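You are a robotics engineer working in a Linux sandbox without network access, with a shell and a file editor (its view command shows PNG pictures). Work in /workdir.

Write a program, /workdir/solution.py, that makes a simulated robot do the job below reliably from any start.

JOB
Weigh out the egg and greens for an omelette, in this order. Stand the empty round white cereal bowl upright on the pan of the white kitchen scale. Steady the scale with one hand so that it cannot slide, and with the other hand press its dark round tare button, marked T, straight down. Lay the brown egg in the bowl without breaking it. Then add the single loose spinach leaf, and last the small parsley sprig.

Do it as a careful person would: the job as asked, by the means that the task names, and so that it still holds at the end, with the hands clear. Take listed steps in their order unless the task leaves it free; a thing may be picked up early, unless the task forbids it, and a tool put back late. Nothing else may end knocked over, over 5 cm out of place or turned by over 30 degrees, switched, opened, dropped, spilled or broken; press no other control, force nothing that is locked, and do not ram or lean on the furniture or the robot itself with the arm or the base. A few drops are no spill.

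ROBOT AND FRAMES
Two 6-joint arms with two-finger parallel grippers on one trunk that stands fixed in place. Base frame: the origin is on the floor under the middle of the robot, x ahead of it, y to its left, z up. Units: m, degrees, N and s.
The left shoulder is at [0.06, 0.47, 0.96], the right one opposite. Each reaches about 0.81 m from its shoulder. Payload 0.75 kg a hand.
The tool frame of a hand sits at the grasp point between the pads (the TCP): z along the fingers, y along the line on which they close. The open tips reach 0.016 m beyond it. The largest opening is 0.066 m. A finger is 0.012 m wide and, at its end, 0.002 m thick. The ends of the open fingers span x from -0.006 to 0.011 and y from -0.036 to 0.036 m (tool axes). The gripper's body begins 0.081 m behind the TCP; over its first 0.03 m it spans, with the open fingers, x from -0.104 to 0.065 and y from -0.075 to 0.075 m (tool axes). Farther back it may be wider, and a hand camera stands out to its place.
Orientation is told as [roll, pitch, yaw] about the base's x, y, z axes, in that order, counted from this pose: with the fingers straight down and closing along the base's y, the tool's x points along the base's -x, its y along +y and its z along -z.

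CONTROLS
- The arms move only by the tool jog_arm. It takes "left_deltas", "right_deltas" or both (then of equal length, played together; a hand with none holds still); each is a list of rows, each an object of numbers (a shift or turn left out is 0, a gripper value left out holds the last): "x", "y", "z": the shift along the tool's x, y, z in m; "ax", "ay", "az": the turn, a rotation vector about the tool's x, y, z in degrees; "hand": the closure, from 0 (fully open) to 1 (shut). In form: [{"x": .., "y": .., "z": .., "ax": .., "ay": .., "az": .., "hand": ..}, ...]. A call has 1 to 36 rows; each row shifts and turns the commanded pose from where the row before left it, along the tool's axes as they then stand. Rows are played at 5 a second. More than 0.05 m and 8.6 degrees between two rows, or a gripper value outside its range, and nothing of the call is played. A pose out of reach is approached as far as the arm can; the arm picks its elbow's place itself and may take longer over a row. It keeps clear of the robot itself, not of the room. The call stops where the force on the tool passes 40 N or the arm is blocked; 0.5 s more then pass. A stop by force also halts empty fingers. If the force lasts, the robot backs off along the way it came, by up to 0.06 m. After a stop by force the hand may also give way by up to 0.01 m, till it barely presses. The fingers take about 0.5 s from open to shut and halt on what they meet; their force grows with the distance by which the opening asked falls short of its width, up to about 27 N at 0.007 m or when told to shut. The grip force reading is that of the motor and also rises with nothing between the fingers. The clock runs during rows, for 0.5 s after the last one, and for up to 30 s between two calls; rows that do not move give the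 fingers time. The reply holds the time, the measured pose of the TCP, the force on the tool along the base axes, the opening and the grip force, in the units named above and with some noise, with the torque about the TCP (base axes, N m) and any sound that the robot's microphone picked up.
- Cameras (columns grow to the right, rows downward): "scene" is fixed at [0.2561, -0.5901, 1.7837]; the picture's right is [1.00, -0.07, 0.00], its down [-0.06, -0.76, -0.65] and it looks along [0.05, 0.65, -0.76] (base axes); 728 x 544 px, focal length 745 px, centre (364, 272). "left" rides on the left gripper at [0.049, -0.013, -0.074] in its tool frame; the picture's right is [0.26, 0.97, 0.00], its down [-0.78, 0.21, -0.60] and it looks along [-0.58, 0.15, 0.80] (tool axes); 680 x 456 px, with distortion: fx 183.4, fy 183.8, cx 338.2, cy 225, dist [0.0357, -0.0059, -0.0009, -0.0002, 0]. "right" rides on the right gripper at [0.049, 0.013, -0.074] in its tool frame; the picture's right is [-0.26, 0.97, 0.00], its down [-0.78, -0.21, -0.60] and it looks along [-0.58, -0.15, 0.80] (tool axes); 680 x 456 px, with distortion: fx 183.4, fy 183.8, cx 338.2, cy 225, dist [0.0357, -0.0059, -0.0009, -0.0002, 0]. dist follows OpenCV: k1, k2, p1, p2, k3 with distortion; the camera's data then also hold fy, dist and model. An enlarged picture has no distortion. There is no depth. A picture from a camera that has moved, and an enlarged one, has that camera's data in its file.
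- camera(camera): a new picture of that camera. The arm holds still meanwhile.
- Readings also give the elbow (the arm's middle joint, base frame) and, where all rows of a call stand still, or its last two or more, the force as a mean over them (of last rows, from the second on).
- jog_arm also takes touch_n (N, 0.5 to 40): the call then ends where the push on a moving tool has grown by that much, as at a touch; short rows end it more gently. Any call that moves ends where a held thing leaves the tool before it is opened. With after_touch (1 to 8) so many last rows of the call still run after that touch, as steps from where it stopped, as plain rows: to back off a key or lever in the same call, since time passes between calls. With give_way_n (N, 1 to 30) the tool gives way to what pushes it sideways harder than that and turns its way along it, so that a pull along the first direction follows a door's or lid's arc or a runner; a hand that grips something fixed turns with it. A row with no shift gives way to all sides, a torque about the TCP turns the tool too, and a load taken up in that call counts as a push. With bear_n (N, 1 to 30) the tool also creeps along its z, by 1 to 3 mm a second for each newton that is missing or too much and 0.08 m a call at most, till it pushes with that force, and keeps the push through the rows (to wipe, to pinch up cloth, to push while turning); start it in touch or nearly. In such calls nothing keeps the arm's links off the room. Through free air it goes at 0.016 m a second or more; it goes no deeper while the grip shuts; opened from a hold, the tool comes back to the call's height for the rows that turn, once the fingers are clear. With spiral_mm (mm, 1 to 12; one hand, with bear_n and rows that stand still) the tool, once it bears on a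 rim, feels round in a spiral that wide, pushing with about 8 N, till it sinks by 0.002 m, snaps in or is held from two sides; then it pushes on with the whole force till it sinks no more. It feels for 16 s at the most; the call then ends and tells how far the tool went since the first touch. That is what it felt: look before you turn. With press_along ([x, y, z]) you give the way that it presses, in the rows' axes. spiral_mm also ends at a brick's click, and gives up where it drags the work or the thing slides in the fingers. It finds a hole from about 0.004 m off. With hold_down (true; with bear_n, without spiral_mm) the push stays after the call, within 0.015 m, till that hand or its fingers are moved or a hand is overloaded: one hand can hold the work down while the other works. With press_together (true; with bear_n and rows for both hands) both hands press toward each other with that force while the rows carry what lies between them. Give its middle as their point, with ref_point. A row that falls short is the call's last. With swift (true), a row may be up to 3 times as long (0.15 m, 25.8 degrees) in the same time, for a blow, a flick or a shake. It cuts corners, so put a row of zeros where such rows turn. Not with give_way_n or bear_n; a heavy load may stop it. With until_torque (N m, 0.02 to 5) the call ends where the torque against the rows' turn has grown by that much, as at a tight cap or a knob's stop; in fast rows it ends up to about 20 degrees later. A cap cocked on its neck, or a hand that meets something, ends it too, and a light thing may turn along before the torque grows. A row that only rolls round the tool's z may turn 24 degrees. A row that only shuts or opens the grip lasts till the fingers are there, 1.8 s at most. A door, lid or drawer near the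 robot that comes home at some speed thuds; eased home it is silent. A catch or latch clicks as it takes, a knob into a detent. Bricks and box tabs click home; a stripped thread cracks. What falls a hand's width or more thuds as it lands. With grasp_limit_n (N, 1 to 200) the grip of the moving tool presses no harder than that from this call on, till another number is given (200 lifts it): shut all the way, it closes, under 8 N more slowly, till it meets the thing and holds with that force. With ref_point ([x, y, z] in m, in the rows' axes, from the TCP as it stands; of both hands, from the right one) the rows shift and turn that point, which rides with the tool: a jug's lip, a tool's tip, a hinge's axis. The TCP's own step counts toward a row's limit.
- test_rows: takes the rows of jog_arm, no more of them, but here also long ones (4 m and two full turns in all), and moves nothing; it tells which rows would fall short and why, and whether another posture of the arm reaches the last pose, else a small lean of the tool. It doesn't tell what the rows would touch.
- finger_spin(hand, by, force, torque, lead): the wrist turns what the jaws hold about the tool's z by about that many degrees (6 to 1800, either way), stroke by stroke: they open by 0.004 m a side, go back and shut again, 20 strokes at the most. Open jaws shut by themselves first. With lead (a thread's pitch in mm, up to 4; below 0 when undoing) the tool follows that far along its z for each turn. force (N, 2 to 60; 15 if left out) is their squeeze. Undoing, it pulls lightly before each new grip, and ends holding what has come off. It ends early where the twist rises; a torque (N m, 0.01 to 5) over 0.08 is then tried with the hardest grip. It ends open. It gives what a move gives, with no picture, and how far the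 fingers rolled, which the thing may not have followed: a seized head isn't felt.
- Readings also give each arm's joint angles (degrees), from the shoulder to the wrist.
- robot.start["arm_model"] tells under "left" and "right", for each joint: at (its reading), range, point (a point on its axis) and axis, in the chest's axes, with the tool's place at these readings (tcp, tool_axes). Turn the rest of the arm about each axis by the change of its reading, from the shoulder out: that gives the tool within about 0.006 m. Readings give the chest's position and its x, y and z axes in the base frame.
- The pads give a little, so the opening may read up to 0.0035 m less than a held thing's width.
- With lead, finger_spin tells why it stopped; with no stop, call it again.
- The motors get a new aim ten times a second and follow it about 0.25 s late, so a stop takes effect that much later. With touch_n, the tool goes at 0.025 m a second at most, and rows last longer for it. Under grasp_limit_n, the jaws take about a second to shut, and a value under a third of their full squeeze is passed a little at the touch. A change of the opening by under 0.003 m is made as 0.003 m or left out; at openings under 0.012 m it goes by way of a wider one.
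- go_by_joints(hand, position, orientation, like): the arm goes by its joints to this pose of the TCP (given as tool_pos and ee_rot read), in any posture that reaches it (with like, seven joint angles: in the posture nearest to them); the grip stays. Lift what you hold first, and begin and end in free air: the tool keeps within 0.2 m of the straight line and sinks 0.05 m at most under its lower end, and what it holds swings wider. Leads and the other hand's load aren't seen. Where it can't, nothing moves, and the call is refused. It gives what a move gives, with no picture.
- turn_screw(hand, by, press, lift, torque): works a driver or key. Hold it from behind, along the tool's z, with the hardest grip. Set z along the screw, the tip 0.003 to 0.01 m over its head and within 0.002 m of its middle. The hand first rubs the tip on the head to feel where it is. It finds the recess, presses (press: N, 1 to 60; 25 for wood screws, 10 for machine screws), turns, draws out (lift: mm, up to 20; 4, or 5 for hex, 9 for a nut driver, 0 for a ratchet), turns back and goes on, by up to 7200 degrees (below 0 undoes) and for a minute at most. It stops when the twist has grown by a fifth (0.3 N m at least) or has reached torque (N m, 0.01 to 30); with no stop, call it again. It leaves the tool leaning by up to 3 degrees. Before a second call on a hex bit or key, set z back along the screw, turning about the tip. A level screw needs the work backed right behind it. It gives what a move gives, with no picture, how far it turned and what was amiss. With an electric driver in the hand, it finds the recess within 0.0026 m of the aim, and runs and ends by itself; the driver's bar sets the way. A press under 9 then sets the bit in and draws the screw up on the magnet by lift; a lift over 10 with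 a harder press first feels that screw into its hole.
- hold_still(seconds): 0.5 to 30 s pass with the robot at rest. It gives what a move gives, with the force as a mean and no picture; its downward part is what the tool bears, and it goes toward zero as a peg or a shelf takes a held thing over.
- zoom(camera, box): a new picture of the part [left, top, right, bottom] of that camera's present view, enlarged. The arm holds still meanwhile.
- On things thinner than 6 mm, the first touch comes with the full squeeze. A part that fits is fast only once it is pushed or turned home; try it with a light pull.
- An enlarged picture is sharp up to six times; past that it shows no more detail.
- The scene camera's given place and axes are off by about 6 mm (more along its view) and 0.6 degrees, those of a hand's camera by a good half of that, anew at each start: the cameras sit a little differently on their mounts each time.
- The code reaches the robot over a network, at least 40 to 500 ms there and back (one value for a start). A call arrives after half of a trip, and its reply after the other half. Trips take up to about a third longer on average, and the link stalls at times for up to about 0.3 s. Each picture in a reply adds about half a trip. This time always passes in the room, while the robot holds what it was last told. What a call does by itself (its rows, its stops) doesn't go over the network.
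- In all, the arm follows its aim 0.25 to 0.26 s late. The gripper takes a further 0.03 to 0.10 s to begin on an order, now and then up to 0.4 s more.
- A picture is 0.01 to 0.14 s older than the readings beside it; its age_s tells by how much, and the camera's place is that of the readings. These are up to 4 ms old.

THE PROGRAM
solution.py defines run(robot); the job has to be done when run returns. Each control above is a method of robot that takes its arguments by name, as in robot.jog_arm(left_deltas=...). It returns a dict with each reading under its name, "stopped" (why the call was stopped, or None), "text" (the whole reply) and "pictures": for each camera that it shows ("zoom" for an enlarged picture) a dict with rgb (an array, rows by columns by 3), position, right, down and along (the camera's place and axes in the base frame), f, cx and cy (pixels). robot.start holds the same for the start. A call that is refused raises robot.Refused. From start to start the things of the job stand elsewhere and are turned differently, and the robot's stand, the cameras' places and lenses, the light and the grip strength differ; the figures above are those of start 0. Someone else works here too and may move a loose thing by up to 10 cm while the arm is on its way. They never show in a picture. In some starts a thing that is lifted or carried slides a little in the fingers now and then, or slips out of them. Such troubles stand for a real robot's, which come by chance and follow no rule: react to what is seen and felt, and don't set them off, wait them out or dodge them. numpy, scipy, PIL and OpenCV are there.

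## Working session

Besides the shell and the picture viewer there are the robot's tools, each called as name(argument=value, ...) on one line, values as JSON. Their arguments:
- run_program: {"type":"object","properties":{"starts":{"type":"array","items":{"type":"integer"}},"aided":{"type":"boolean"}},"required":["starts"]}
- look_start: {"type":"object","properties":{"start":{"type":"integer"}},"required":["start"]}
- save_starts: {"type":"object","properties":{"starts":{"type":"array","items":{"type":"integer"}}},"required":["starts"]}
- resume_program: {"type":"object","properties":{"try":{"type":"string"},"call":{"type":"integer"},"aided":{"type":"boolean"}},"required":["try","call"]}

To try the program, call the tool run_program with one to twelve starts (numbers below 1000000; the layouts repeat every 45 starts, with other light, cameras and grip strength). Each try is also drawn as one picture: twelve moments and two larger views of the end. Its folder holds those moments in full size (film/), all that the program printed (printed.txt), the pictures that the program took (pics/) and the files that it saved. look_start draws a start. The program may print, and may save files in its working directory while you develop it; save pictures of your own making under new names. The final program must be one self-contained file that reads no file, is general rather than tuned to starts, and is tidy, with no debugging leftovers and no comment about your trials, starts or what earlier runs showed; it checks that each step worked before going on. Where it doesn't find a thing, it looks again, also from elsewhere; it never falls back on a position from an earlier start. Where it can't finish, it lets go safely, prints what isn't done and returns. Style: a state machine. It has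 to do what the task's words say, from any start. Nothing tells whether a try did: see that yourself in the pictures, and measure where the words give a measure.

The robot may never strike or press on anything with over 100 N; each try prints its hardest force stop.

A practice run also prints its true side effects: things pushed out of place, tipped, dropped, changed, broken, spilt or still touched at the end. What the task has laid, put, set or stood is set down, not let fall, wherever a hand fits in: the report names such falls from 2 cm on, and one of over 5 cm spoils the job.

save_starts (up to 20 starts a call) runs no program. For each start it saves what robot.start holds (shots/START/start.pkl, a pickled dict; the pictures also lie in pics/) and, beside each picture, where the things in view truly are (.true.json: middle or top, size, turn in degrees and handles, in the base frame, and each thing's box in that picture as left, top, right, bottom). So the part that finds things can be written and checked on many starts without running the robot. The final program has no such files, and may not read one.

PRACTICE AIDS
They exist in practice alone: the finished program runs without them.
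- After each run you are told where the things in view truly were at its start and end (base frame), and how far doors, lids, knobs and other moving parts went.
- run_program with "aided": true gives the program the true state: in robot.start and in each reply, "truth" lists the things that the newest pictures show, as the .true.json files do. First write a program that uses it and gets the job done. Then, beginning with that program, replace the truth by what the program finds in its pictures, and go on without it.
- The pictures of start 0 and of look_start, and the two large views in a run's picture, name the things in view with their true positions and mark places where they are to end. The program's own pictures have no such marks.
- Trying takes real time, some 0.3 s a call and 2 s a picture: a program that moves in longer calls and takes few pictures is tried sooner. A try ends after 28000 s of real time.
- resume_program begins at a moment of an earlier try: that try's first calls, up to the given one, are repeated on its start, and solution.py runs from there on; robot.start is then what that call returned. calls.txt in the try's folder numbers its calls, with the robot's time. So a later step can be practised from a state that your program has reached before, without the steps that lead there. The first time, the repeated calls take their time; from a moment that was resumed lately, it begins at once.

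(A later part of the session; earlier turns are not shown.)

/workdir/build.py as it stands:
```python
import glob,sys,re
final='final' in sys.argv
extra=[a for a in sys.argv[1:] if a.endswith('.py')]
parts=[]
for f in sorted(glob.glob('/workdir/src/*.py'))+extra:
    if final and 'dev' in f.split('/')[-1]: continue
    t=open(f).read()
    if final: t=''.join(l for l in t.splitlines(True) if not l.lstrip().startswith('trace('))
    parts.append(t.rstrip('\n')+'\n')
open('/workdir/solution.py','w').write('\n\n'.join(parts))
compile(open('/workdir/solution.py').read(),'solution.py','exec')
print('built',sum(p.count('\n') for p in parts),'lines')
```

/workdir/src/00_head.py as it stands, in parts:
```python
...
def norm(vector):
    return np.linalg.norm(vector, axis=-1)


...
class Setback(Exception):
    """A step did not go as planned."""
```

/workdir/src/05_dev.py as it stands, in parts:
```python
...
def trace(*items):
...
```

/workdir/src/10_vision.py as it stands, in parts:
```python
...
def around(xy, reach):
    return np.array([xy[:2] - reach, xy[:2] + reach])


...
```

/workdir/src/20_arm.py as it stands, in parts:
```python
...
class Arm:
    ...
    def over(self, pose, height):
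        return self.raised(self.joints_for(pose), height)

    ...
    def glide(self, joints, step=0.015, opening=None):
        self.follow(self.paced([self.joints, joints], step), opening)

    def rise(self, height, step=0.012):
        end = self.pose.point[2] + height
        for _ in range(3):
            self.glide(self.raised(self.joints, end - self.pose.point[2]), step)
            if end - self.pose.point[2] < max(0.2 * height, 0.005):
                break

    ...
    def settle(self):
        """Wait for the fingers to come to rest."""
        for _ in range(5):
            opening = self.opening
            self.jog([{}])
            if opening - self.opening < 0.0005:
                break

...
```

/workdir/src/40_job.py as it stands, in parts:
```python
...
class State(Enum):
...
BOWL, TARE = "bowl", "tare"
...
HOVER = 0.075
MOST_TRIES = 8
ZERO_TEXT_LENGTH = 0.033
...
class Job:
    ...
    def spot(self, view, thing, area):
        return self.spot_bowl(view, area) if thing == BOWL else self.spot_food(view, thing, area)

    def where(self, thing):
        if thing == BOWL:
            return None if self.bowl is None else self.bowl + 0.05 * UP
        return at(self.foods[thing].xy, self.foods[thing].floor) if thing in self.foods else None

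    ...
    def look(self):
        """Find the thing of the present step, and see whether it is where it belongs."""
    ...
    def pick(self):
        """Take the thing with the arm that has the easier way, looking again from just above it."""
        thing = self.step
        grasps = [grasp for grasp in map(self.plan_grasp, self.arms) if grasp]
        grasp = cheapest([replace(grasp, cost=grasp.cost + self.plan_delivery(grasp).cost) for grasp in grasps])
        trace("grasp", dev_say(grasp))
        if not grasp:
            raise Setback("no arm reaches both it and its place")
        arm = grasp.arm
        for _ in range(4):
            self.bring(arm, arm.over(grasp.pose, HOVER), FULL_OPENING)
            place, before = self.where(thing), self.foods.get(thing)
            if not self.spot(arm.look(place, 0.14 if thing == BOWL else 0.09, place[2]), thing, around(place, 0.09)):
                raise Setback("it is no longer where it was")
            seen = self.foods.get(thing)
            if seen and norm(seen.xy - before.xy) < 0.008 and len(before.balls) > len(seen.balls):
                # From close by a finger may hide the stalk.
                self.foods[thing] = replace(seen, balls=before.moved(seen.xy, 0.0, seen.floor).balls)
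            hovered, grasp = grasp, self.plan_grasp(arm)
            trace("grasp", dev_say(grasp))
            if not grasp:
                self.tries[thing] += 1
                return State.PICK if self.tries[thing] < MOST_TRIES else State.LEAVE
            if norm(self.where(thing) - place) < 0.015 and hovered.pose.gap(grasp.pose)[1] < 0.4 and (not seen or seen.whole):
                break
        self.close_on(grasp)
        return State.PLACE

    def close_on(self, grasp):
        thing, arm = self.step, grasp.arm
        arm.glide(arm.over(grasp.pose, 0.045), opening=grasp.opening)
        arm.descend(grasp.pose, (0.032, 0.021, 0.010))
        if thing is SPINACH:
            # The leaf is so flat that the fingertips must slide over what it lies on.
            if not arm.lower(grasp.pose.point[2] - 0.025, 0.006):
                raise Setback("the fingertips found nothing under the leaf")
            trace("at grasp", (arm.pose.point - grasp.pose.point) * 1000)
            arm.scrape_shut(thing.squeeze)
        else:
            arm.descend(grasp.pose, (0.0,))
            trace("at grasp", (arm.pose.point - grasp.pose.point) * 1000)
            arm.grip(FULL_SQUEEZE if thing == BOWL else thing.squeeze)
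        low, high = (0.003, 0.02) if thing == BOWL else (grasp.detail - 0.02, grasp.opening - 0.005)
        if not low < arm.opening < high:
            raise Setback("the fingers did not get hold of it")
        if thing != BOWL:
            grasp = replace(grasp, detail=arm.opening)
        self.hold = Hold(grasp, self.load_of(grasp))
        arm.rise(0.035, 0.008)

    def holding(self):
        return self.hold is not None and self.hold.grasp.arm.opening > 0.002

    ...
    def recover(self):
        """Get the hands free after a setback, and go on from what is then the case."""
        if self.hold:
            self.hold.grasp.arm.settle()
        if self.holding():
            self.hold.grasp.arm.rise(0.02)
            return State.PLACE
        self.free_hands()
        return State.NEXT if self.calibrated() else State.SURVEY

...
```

```bash
cd /workdir && cat src/10_vision.py
```

```text
# ---------------------------------------------------------------- pictures

def blur(image, sigma):
    return cv2.GaussianBlur(image, (0, 0), sigma)


def disc(radius):
    size = 2 * max(1, int(round(radius))) + 1
    return cv2.getStructuringElement(cv2.MORPH_ELLIPSE, (size, size))


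def morph(mask, operation, radius):
    return cv2.morphologyEx(mask.astype(np.uint8), operation, disc(radius)) > 0


def sample(image, pixels, outside=0.0):
    return ndimage.map_coordinates(image, [pixels[..., 1], pixels[..., 0]], order=1, cval=outside)


class View:
    """A picture together with its camera."""

    def __init__(self, picture):
        self.rgb = picture["rgb"]
        self.position = np.array(picture["position"], float)
        u, _, vt = np.linalg.svd([picture["right"], picture["down"], picture["along"]])
        self.axes = u @ vt
        self.focal = np.array([picture["f"], picture.get("fy", picture["f"])], float)
        self.middle = np.array([picture["cx"], picture["cy"]], float)
        self.distortion = np.array(picture.get("dist", np.zeros(5)), float)
        self.size = np.array(self.rgb.shape[1::-1])

    def project(self, points):
        local = (np.asarray(points) - self.position) @ self.axes.T
        depth = np.maximum(local[..., 2], 1e-4)
        x, y = local[..., 0] / depth, local[..., 1] / depth
        k1, k2, p1, p2, k3 = self.distortion
        r2 = np.minimum(x * x + y * y, 6.0)
        gain = 1 + r2 * (k1 + r2 * (k2 + r2 * k3))
        bent = [x * gain + 2 * p1 * x * y + p2 * (r2 + 2 * x * x),
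                y * gain + p1 * (r2 + 2 * y * y) + 2 * p2 * x * y]
        return np.stack(bent, -1) * self.focal + self.middle

    def shows(self, points, margin=0):
        pixels = self.project(points)
        return np.all((pixels >= margin) & (pixels <= self.size - 1 - margin), -1)

    def box(self, points):
        """The part of the picture that holds the points, or None if that is next to nothing."""
        pixels = np.clip(self.project(points), 0, self.size)
        low, high = pixels.min(0), pixels.max(0)
        return [float(v) for v in (*low, *high)] if np.all(high - low > 24) else None

    def slide(self, point, z):
        """Where the line of sight through the point reaches height z."""
        ray = point - self.position
        return self.position + ray * (z - self.position[2]) / ray[2]


class Plan:
    """A view redrawn from above on the level plane at height z, with the counter's white as 1."""

    def __init__(self, view, area, z, step=0.001):
        self.view, self.z, self.step = view, z, step
        self.origin = np.array(area[0], float)
        xs, ys = (np.arange(area[0][i], area[1][i], step) for i in (0, 1))
        self.xy = np.stack(np.meshgrid(xs, ys), -1)
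        pixels = view.project(at(self.xy, z))
        self.seen = np.all((pixels >= 1) & (pixels <= view.size - 2), -1)
        pixels = np.clip(pixels, -1, view.size).astype(np.float32)
        rgb = view.rgb.astype(np.float32)
        middle = at(np.mean(area, 0), z)
        pixels_per_step = view.focal[0] * step / norm(middle - view.position)
        if pixels_per_step > 1.3:
            rgb = blur(rgb, 0.4 * pixels_per_step)
        rgb = cv2.remap(rgb, pixels[..., 0], pixels[..., 1], cv2.INTER_LINEAR,
                        borderMode=cv2.BORDER_REPLICATE)
        self.rgb = rgb / self._white(rgb)
        red, green, blue = np.moveaxis(blur(self.rgb, 0.0006 / step), -1, 0)
        self.light = self.rgb.mean(-1)
        self.value = np.maximum(red, green)
        self.colour = (self.value - blue) / (self.value + 0.08) * self.seen
        self.greenness = (green - red) / (self.value + 0.08)
        self.hidden = ~self.seen | self._robot()

    def _white(self, rgb):
        pixels = rgb[::3, ::3][self.seen[::3, ::3]]
        pixels = pixels[(pixels.min(1) > 0.7 * pixels.max(1)) & (pixels.max(1) > 90)]
        if len(pixels) < 30:
            return np.full(3, 200.0, np.float32)
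        light = pixels.mean(1)
        low, high = np.percentile(light, [55, 90])
        return pixels[(light >= low) & (light <= high)].mean(0)

    def _robot(self):
        dark = (self.value < 0.45) & (self.colour < 0.15) & self.seen
        labels, count = ndimage.label(dark)
        large = np.bincount(labels.ravel(), minlength=count + 1) * self.step ** 2 > 0.0007
        large[labels[morph(~self.seen, cv2.MORPH_DILATE, 1)]] = True
        large[0] = False
        return morph(large[labels], cv2.MORPH_DILATE, 0.002 / self.step)

    def pick(self, image, xy, outside=0.0):
        return sample(image.astype(np.float32), (np.asarray(xy) - self.origin) / self.step, outside)


def around(xy, reach):
    return np.array([xy[:2] - reach, xy[:2] + reach])


# ---------------------------------------------------------------- finding the food

@dataclass
class Sighting:
    xy: np.ndarray
    angle: float        # direction of its longer side
    length: float
    width: float
    whole: bool         # nothing hides a part of it
    outline: np.ndarray  # points that it covers, stalk included
    balls: np.ndarray    # middles and radii of balls that fill it
    floor: float         # height of what it lies on

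    def moved(self, xy, angle, floor):
        """The same thing turned by the angle and laid elsewhere."""
        spin = rot_z(angle)[:2, :2].T
        balls = np.c_[(self.balls[:, :2] - self.xy) @ spin + xy, self.balls[:, 2:] + [floor - self.floor, 0.0]]
        return replace(self, xy=xy, angle=self.angle + angle, outline=(self.outline - self.xy) @ spin + xy,
                       balls=balls, floor=floor)


def fill_with_balls(plan, mask, thickest):
    depth = ndimage.distance_transform_edt(mask)[mask] * plan.step
    points, balls = plan.xy[mask], []
    while len(points) and len(balls) < 24:
        k = np.argmax(depth)
        radius = np.clip(depth[k], 0.003, thickest)
        balls.append([*points[k], plan.z, radius])
        left = norm(points - points[k]) > radius + 0.005
        points, depth = points[left], depth[left]
    return np.array(balls)


def food_mask(plan, food):
    coloured = plan.colour > 0.19
    if food is EGG:
        return ndimage.binary_fill_holes(coloured & (plan.greenness < -0.03) & (plan.greenness > -0.36))
    green = (plan.colour > 0.24) & (plan.greenness > -0.01) & (plan.value > 0.1)
    core = morph(green, cv2.MORPH_ERODE, 0.002 / plan.step).astype(np.float32)
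    # In light and in shade, spinach is a yellower green than parsley.
    red_share, green_share = (blur(core * plan.rgb[..., k], 0.004 / plan.step) for k in (0, 1))
    spinach = (green_share > 0.005) & (red_share > 0.79 * green_share)
    return green & (spinach if food is SPINACH else ~spinach)


def find_food(view, food, area, floor=COUNTER, step=0.001):
    """The best match for the food within the area, taken to lie at height floor, or None."""
    plan = Plan(view, area, floor + food.middle, step)
    mask = food_mask(plan, food)
    solid = morph(morph(mask, cv2.MORPH_CLOSE, 0.0015 / step), cv2.MORPH_OPEN, 0.004 / step)
    groups, count = ndimage.label(morph(solid, cv2.MORPH_DILATE, (0.006 if food is PARSLEY else 0.001) / step))
    best, least = None, np.inf
    for label in range(1, count + 1):
        blob = solid & (groups == label)
        body = plan.xy[blob]
        xy = body.mean(0)
        # Seen at a slant, the thing's height stretches its outline along the line of sight.
        slant = (xy - view.position[:2]) / (view.position[2] - plan.z)
        stretch = food.half_height ** 2 / 4 * np.outer(slant, slant)
        spread = np.cov(body.T)
        variances, directions = np.linalg.eigh(spread - stretch)
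        width, length = 4 * np.sqrt(np.maximum(variances, 1e-6))
        expected = food.area * np.sqrt(1 + np.pi * food.half_height ** 2 / food.area * (slant @ slant))
        share = len(body) * step ** 2 / expected
        if not 0.25 < share < 1.9 or length > (0.115 if food is PARSLEY else 0.085):
            continue
        near = morph(blob, cv2.MORPH_DILATE, 0.003 / step)
        rim = morph(blob, cv2.MORPH_DILATE, 0.012 / step) & ~morph(blob, cv2.MORPH_DILATE, 0.005 / step)
        edge = np.ones_like(blob)
        edge[1:-1, 1:-1] = plan.hidden[1:-1, 1:-1]
        cut = np.count_nonzero(near & edge) * step ** 2 > 2e-5
        misfit = abs(np.log(share)) + 3 * np.mean(mask[rim]) + 0.2 * cut
        if misfit < min(least, 1.7):
            parts, _ = ndimage.label(morph(mask, cv2.MORPH_DILATE, 0.002 / step))
            outline = blob | mask & np.isin(parts, parts[blob & mask])
            best, least = Sighting(xy, bearing(directions[:, 1]), length, width, share > 0.6 and not cut,
                                   plan.xy[outline], fill_with_balls(plan, outline, food.half_height), floor), misfit
    return best


# ---------------------------------------------------------------- finding the bowl

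def rim_response(plan, centres, radius=RIM_RADIUS):
    """How much each point of rings about the centres looks like the bright rim; and if it is in view."""
    spokes = heading(np.linspace(0, 2 * np.pi, 120, endpoint=False))
    light = blur(np.log(plan.light + 0.05), 0.0007 / plan.step)
    covered = morph(plan.hidden | (plan.colour > 0.2), cv2.MORPH_DILATE, 0.003 / plan.step)
    inner, top, outer = (plan.pick(light, centres[..., None, :] + r * spokes)
                         for r in (radius - 0.004, radius, radius + 0.004))
    seen = plan.pick(covered, centres[..., None, :] + radius * spokes, 1.0) < 0.5
    ridge = 0.6 * np.tanh((top - inner) / 0.035) + 0.4 * np.tanh((top - outer) / 0.035)
    return ridge * seen, seen


def find_bowl(view, area, floor=COUNTER):
    """The middle of the upright bowl within the area and the strength of the match, or None."""
    z, step = floor + BOWL_HEIGHT - 0.001, 0.0015
    plan = Plan(view, [area[0] - 0.085, area[1] + 0.085], z, step)
    light = np.log(plan.light + 0.05)
    fine = blur(light, 0.8) - blur(light, 3.0)
    slope = cv2.Sobel(fine, cv2.CV_32F, 1, 0) + 1j * cv2.Sobel(fine, cv2.CV_32F, 0, 1)
    size = np.abs(slope) + 1e-6
    weight = size / (size + 0.04) * ~morph(plan.hidden | (plan.colour > 0.2), cv2.MORPH_DILATE, 2)
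    offsets = np.arange(-54, 55) * step
    spoke = offsets[None, :] + 1j * offsets[:, None] + 1e-9
    inner, outer = (np.exp(-0.5 * ((np.abs(spoke) - r) / 0.0013) ** 2)
                    for r in (RIM_RADIUS - 0.002, RIM_RADIUS + 0.002))
    votes = 0.0
    for power, ring in ((1, inner - 0.5 * outer), (2, 0.5 * (inner + outer))):
        field, kernel = weight * (slope / size) ** power, ring * (spoke / np.abs(spoke)) ** power
        for part in (np.real, np.imag):
            votes = votes + cv2.filter2D(part(field).astype(np.float32), -1, part(kernel).astype(np.float32),
                                         borderType=cv2.BORDER_CONSTANT)
    votes[np.any((plan.xy < area[0]) | (plan.xy > area[1]), -1)] = 0
    peaks = (votes == ndimage.maximum_filter(votes, 15)) & (votes > 0.6 * votes.max()) & (votes > 0)
    best = None
    for xy in plan.xy[peaks][np.argsort(-votes[peaks])[:3]]:
        close = Plan(view, around(xy, 0.095), z, 0.0007)
        grid = np.stack(np.meshgrid(*[np.arange(-0.004, 0.0041, 0.0005)] * 2), -1).reshape(-1, 2)
        ridge, seen = rim_response(close, xy + grid)
        k = np.argmax(ridge.sum(1))
        strength = ridge[k].sum() / max(seen[k].sum(), 70)
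        if best is None or strength > best[1]:
            best = xy + grid[k], strength
    return best


def behind_bowl(eye, points, bowl):
    """Which of the points the bowl may hide from the eye."""
    rays = points - eye
    return np.any([norm((eye + rays * (bowl[2] + height - eye[2]) / rays[:, 2:] - bowl)[:, :2]) < radius
                   for height, radius in ((BOWL_HEIGHT, 0.083), (0.03, 0.072))], 0)


# ---------------------------------------------------------------- finding the scale

@dataclass
class Scale:
    xy: np.ndarray
    angle: float

    def place(self, uv):
        return self.xy + np.asarray(uv) @ rot_z(self.angle)[:2, :2].T

    def local(self, xy):
        return (np.asarray(xy)[..., :2] - self.xy) @ rot_z(self.angle)[:2, :2]

    def corners(self, margin=0.0):
        return at(self.place((SCALE_HALF + margin) * [[1, 1], [1, -1], [-1, -1], [-1, 1]]), SCALE_TOP)


def box_edges(middle, half, corner, spacing):
    """Points along a rectangle's straight sides, and the outward directions there."""
    points, normals = [], []
    for axis in (0, 1):
        reach = half[1 - axis] - corner
        for side in (-1, 1):
            normal = side * np.eye(2)[axis]
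            for along in np.linspace(-reach, reach, int(2 * reach / spacing) + 1):
                points.append(middle + normal * half + along * np.eye(2)[1 - axis])
                normals.append(normal)
    return np.array(points), np.array(normals)


def scale_edges():
    """The scale's edges about the middle of its face: points, outward directions and kinds."""
    spokes = heading(np.linspace(0, 2 * np.pi, 20, endpoint=False))
    parts = {"outline": box_edges(np.zeros(2), SCALE_HALF, 0.022, 0.006),
             "display": box_edges(DISPLAY, DISPLAY_HALF, 0.003, 0.0035),
             "button": (BUTTON + BUTTON_RADIUS * spokes, spokes)}
    kinds = np.concatenate([[kind] * len(points) for kind, (points, _) in parts.items()])
    points, normals = (at(np.vstack([part[i] for part in parts.values()]), 0.0) for i in (0, 1))
    return points, normals, kinds


class ScaleFit:
    """Fits the scale's edges to a view. A pose is the middle of its face and a rotation vector."""

    POINTS, NORMALS, KINDS = scale_edges()

    def __init__(self, view, angle, bowl=None):
        self.view, self.base, self.bowl = view, rot_z(angle), bowl
        rgb = np.log(view.rgb.astype(np.float32) + 8)
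        self.light = blur(rgb.mean(-1), 0.9)
        self.green = blur(rgb[..., 1] - rgb[..., 0], 1.2)
        white = np.percentile(self.light, 90)
        dark = morph(self.light < white - 0.8, cv2.MORPH_OPEN, 2)
        labels, _ = ndimage.label(dark)
        border = np.concatenate([labels[0], labels[-1], labels[:, 0], labels[:, -1]])
        coloured = blur(rgb[..., :2].max(-1) - rgb[..., 2], 1.2) > 0.4
        self.covered = morph(np.isin(labels, border[border > 0]) | coloured, cv2.MORPH_DILATE, 4).astype(np.float32)

    def edges(self, pose):
        axes = turn(pose[3:]) @ self.base
        points, normals = self.POINTS @ axes.T + pose[:3], self.NORMALS @ axes.T
        facing = np.sum((self.view.position - points) * normals, -1) > 0
        rise = np.where(self.KINDS == "button", np.where(facing, 0.0, BUTTON_TOP - SCALE_TOP),
                        np.where((self.KINDS == "outline") & facing, -SCALE_SLAB, 0.0))
        return points + rise[:, None] * axes[:, 2], normals

    def search(self, pose, reach):
        """For each edge point its pixel and direction, how far off the likeliest edge is and its strength."""
        points, normals = self.edges(pose)
        pixels = self.view.project(points)
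        along = self.view.project(points + 0.001 * np.cross(UP, normals)) - pixels
        across = along[:, ::-1] * [1, -1] / (norm(along)[:, None] + 1e-9)
        across *= np.sign(np.sum((self.view.project(points + 0.001 * normals) - pixels) * across, -1))[:, None]
        offsets = np.arange(-reach - 1, reach + 1.1, 0.5)
        line = pixels[:, None] + offsets[None, :, None] * across[:, None]
        light, green = (v[:, 4:] - v[:, :-4] for v in (sample(self.light, line), sample(self.green, line)))
        kinds = self.KINDS[:, None]
        strength = np.where(kinds == "outline", -0.6 * light - 2 * green,
                            np.where(kinds == "display", 0.3 * np.clip(light, -0.3, 0.1) - 2 * green, 0.4 * light))
        offsets = offsets[2:-2]
        best = np.argmax(strength * np.exp(-0.3 * (offsets / reach) ** 2), 1)
        clear = sample(self.covered, line, 1.0).max(1) < 0.5
        if self.bowl is not None:
            clear &= ~behind_bowl(self.view.position, points, self.bowl)
        return pixels, across, offsets[best], strength[np.arange(len(best)), best] * clear

    def score(self, pose, reach=0.001):
        """The share of the edges that are found within reach of where the pose puts them."""
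        return np.mean(np.clip(self.search(pose, self.in_pixels(pose, reach))[3] / 0.04, 0, 1))

    def in_pixels(self, pose, length):
        depth = max((pose[:3] - self.view.position) @ self.view.axes[2], 0.05)
        return max(1.5, round(2 * length * self.view.focal[0] / depth) / 2)

    def refine(self, pose, slack, reaches):
        """The fitted pose and its covariance. slack tells how far each of its numbers may stray; 0 pins it."""
        basis = np.diag(slack)[:, slack > 0]
        values = np.zeros(basis.shape[1])
        for length in reaches:
            reach = self.in_pixels(pose, length)
            pixels, across, offset, strength = self.search(pose + basis @ values, reach)
            weight = np.clip(strength / 0.03, 0, 1) * (strength > 0.008)
            target = pixels + across * offset[:, None]

            def residuals(v):
                miss = np.sum((self.view.project(self.edges(pose + basis @ v)[0]) - target) * across, -1)
                return np.concatenate([miss * weight, 0.5 * v])

            result = least_squares(residuals, values, loss="cauchy", f_scale=reach / 3, max_nfev=8)
            values = result.x
        # Neighbouring edge points err together, so each counts as known to a few pixels only.
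        information = result.jac.T @ result.jac / 2.5 ** 2 + 0.01 * np.eye(len(values))
        return pose + basis @ values, basis @ np.linalg.inv(information) @ basis.T


def dark_spots(plan):
    """How dark the plan is against its surroundings, and the button-like spots in it, best first."""
    white = blur(cv2.morphologyEx(blur(plan.light, 1.0), cv2.MORPH_CLOSE, disc(18)), 4.0)
    dark = (np.clip(1 - plan.light / (white + 1e-3), 0, 1) * (plan.colour < 0.2) * ~plan.hidden).astype(np.float32)
    radius = norm(np.stack(np.meshgrid(*[np.arange(-17, 18)] * 2), -1))
    spot, ring = radius < 8, (radius > 13) & (radius < 17)
    match = cv2.filter2D(dark, -1, (spot / spot.sum() - 1.5 * ring / ring.sum()).astype(np.float32))
    peaks = (match == ndimage.maximum_filter(match, 21)) & (match > 0.2)
    return dark, sorted(zip(plan.xy[peaks], match[peaks]), key=lambda pair: -pair[1])


def scale_guesses(view, area):
    """Poses of the scale that a dark round button with a display beside it suggests, best first."""
    plan = Plan(view, area, SCALE_TOP + 0.001)
    dark, spots = dark_spots(plan)
    edge, outward = box_edges(DISPLAY - BUTTON, DISPLAY_HALF, 0.005, 0.005)
    tint = np.clip(plan.greenness, -0.2, 0.2) * (plan.colour < 0.2) * 3 + np.minimum(dark, 0.25)
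    angles = np.radians(np.arange(0, 360, 2.0))
    turns = np.stack([rot_z(a)[:2, :2].T for a in angles])
    guesses = []
    for xy, match in spots:
        inside, outside = (plan.pick(tint, xy + (edge + d * outward) @ turns) for d in (-0.004, 0.005))
        contrast = np.clip(inside - outside, -0.3, 0.3).mean(1)
        k = np.argmax(contrast)
        if contrast[k] > 0.06:
            guesses.append((contrast[k] + 0.3 * match, Scale(xy - BUTTON @ turns[k], angles[k])))
    return [scale for _, scale in sorted(guesses, key=lambda guess: -guess[0])[:3]]


def find_scale(view, area, bowl=None):
    """The scale, lying flat with its button within the area, and the strength of the match; or None."""
    best = None
    for guess in scale_guesses(view, area):
        fit = ScaleFit(view, guess.angle, bowl)
        pose, _ = fit.refine(np.r_[guess.xy, SCALE_TOP, 0, 0, 0], np.array([0.01, 0.01, 0, 0, 0, 0.1]),
                             (0.008, 0.005, 0.003, 0.0015))
        score = fit.score(pose)
        if best is None or score > best[1]:
            best = Scale(pose[:2], guess.angle + pose[5]), score
    return best


def sight_scale(view, scale, bowl=None):
    """Where the known scale seems to be in a view whose camera may be some degrees off.

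    Gives the pose, its covariance and the strength of the match.
    """
    fit = ScaleFit(view, scale.angle, bowl)
    middle, button = at(scale.xy, SCALE_TOP), at(scale.place(BUTTON), SCALE_TOP + 0.001)
    starts = [np.r_[middle, 0, 0, 0]]
    for xy, _ in dark_spots(Plan(view, around(button, 0.11), button[2]))[1][:3]:
        expected, seen = (ray / norm(ray) for ray in (button - view.position, at(xy, button[2]) - view.position))
        swings = [turn(seen * roll) @ turn(np.cross(expected, seen)) for roll in np.radians(np.arange(-10, 11, 2))]
        poses = [np.r_[view.position + swing @ (middle - view.position), turn_of(swing)] for swing in swings]
        starts += sorted(poses, key=lambda pose: -fit.score(pose, 0.004))[:2]
    slack = np.array([0.015, 0.015, 0.015, 0.05, 0.05, 0.05])
    fits = [fit.refine(start, slack, (0.008, 0.005, 0.003, 0.002, 0.0015)) for start in starts]
    return max(((pose, covariance, fit.score(pose)) for pose, covariance in fits), key=lambda result: result[2])


def find_button(view, scale):
    """The tare button near where it is expected, or None."""
    expected = scale.place(BUTTON)
    plan = Plan(view, around(expected, 0.05), BUTTON_TOP - 0.001)
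    dark, spots = dark_spots(plan)
    for xy, _ in spots:
        if norm(xy - expected) < 0.025:
            blob = morph(dark > 0.4, cv2.MORPH_CLOSE, 4) & (norm(plan.xy - xy) < 1.5 * BUTTON_RADIUS)
            if 0.7 < blob.sum() * plan.step ** 2 / (np.pi * BUTTON_RADIUS ** 2) < 1.5:
                return plan.xy[blob].mean(0)
    return None


def text_length(view, scale):
    """How far the text on the scale's display runs, or None if the whole display is not in view."""
    step = 0.0005
    us, vs = (np.arange(-half, half, step) for half in DISPLAY_HALF + 0.009)
    pixels = view.project(at(scale.place(DISPLAY + np.stack(np.meshgrid(us, vs), -1)), SCALE_TOP))
    red, green = (blur(np.log(sample(view.rgb[..., k].astype(np.float32), pixels) + 8), 1.0) for k in (0, 1))
    tint = green - red - np.percentile((green - red)[green > np.percentile(green, 70)], 30)
    labels, count = ndimage.label(morph(tint > 0.06, cv2.MORPH_OPEN, 1))
    if not count:
        return None
    outline = cv2.convexHull(np.argwhere(labels.T == 1 + np.argmax(np.bincount(labels.ravel())[1:])).astype(np.int32))
    glass = cv2.fillConvexPoly(np.zeros(labels.shape, np.uint8), outline, 1) > 0
    share = glass.sum() * step ** 2 / np.prod(2 * DISPLAY_HALF)
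    glass = morph(glass, cv2.MORPH_ERODE, 2)
    ink = glass & (green < np.median(green[glass]) - 0.35) if 0.82 < share < 1.3 else np.zeros_like(glass)
    written = vs[ink.sum(1) > 1]
    trace("text", share, np.ptp(written) if len(written) else None)
    return np.ptp(written) if len(written) else None


def find_mount(view, tcp, axes, opening):
    """How far the hand's camera sits from its given place (tool axes), told by the open fingertips; or None."""
    step = 0.0002
    xs, ys = np.arange(-0.016, 0.028, step), np.arange(0.0, 0.058, step)
    corners = []
    for side in (-1, 1):
        points = at(np.stack(np.meshgrid(xs, side * ys), -1), TIP) @ axes.T + tcp
        value = sample(blur(view.rgb.max(-1).astype(np.float32), 0.6), view.project(points))
        finger_level, back_level = np.percentile(value, [8, 70])
        dark = (value < finger_level + min(0.3 * (back_level - finger_level), 28)).astype(np.uint8)
        labels, count = ndimage.label(cv2.morphologyEx(dark, cv2.MORPH_OPEN, np.ones((9, 9), np.uint8)))
        if back_level < finger_level + 50 or count == 0:
            return None
        rows, columns = np.nonzero(labels == 1 + np.argmax(np.bincount(labels.ravel())[1:]))
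        end = rows < rows.min() + 0.004 / step
        if rows.min() == 0 or columns.max() == len(xs) - 1 or columns.max() - columns[end].max() > 0.001 / step:
            return None
        corners.append([xs[columns[end].max()] + 3 * step, side * (ys[rows.min()] - step)])
    corners = np.array(corners)
    camera = (view.position - tcp) @ axes
    ratio = opening / (corners[1, 1] - corners[0, 1])
    seen = at(corners.mean(0), TIP) - camera
    offset = np.array([TIP_MIDDLE + TIP_HALF_WIDTH, 0.0, TIP]) - ratio * seen - camera
    return offset if abs(corners[0, 0] - corners[1, 0]) < 0.002 and norm(offset) < 0.018 else None
```

```bash
cd /workdir && cp -r src /tmp/src_backup_a && python3 - <<'EOF'
import re
p='src/40_job.py'
s=open(p).read()
s=s.replace("MOST_TRIES = 8","MOST_TRIES = 12")
old='''            place, before = self.where(thing), self.foods.get(thing)
            if not self.spot(arm.look(place, 0.14 if thing == BOWL else 0.09, place[2]), thing, around(place, 0.09)):
                raise Setback("it is no longer where it was")
'''
new='''            place, before = self.where(thing), self.foods.get(thing)
            if not self.spot_from_close_by(arm):
                raise Setback("it is no longer where it was")
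'''
assert old in s
s=s.replace(old,new)
old='''    def close_on(self, grasp):
        thing, arm = self.step, grasp.arm
        arm.glide(arm.over(grasp.pose, 0.045), opening=grasp.opening)
'''
new='''    def spot_from_close_by(self, arm):
        place = self.where(self.step)
        return self.spot(arm.look(place, 0.14 if self.step == BOWL else 0.09, place[2]), self.step, around(place, 0.09))

    def still_there(self, arm):
        """Whether a last look shows the thing where it is about to be taken."""
        place, known = self.where(self.step), (self.bowl, dict(self.foods))
        there = self.spot_from_close_by(arm) and norm(self.where(self.step) - place) < 0.015
        trace("still there", there, (self.where(self.step) - place) * 1000)
        if there:
            self.bowl, self.foods = known
        return there

    def close_on(self, grasp):
        thing, arm = self.step, grasp.arm
        arm.glide(arm.over(grasp.pose, 0.045), opening=grasp.opening)
        if not self.still_there(arm):
            raise Setback("it is no longer where it was")
'''
assert old in s
s=s.replace(old,new)
old='''        if self.hold:
            self.hold.grasp.arm.settle()
        if self.holding():
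            self.hold.grasp.arm.rise(0.02)
            return State.PLACE
'''
new='''        if self.hold:
            self.hold.grasp.arm.rise(0.02)
            self.hold.grasp.arm.settle()
        if self.holding():
            return State.PLACE
'''
assert old in s
s=s.replace(old,new)
open(p,'w').write(s)
EOF
python3 build.py && cat dev/sum.py
```

```text
built 1895 lines
import sys,glob,re,os
for pat in sys.argv[1:]:
  for d in sorted(glob.glob('/workdir/runs/%s*'%pat)):
    if not os.path.exists(d+'/log.txt'): print(d,'no log'); continue
    L=open(d+'/log.txt').read().splitlines()
    print('##',os.path.basename(d), open(d+'/calls.txt').read().splitlines()[-1], '|', (open(d+'/printed.txt').read().strip().splitlines() or [''])[-1][:200])
    st=''
    for i,l in enumerate(L):
        if l.startswith('====='): st=l[6:]
        if l.startswith('SETBACK'): print('   ',i,st,l[:150])
        elif 'MOVED' in l: print('   ',i,st,l[l.index('MOVED'):][:200])
        elif 'STOP' in l: print('   ',i,st,l[l.index('STOP'):][:130])
        elif l.startswith('goal') and 'RELAY' in l: print('   ',i,st,'relay')
```

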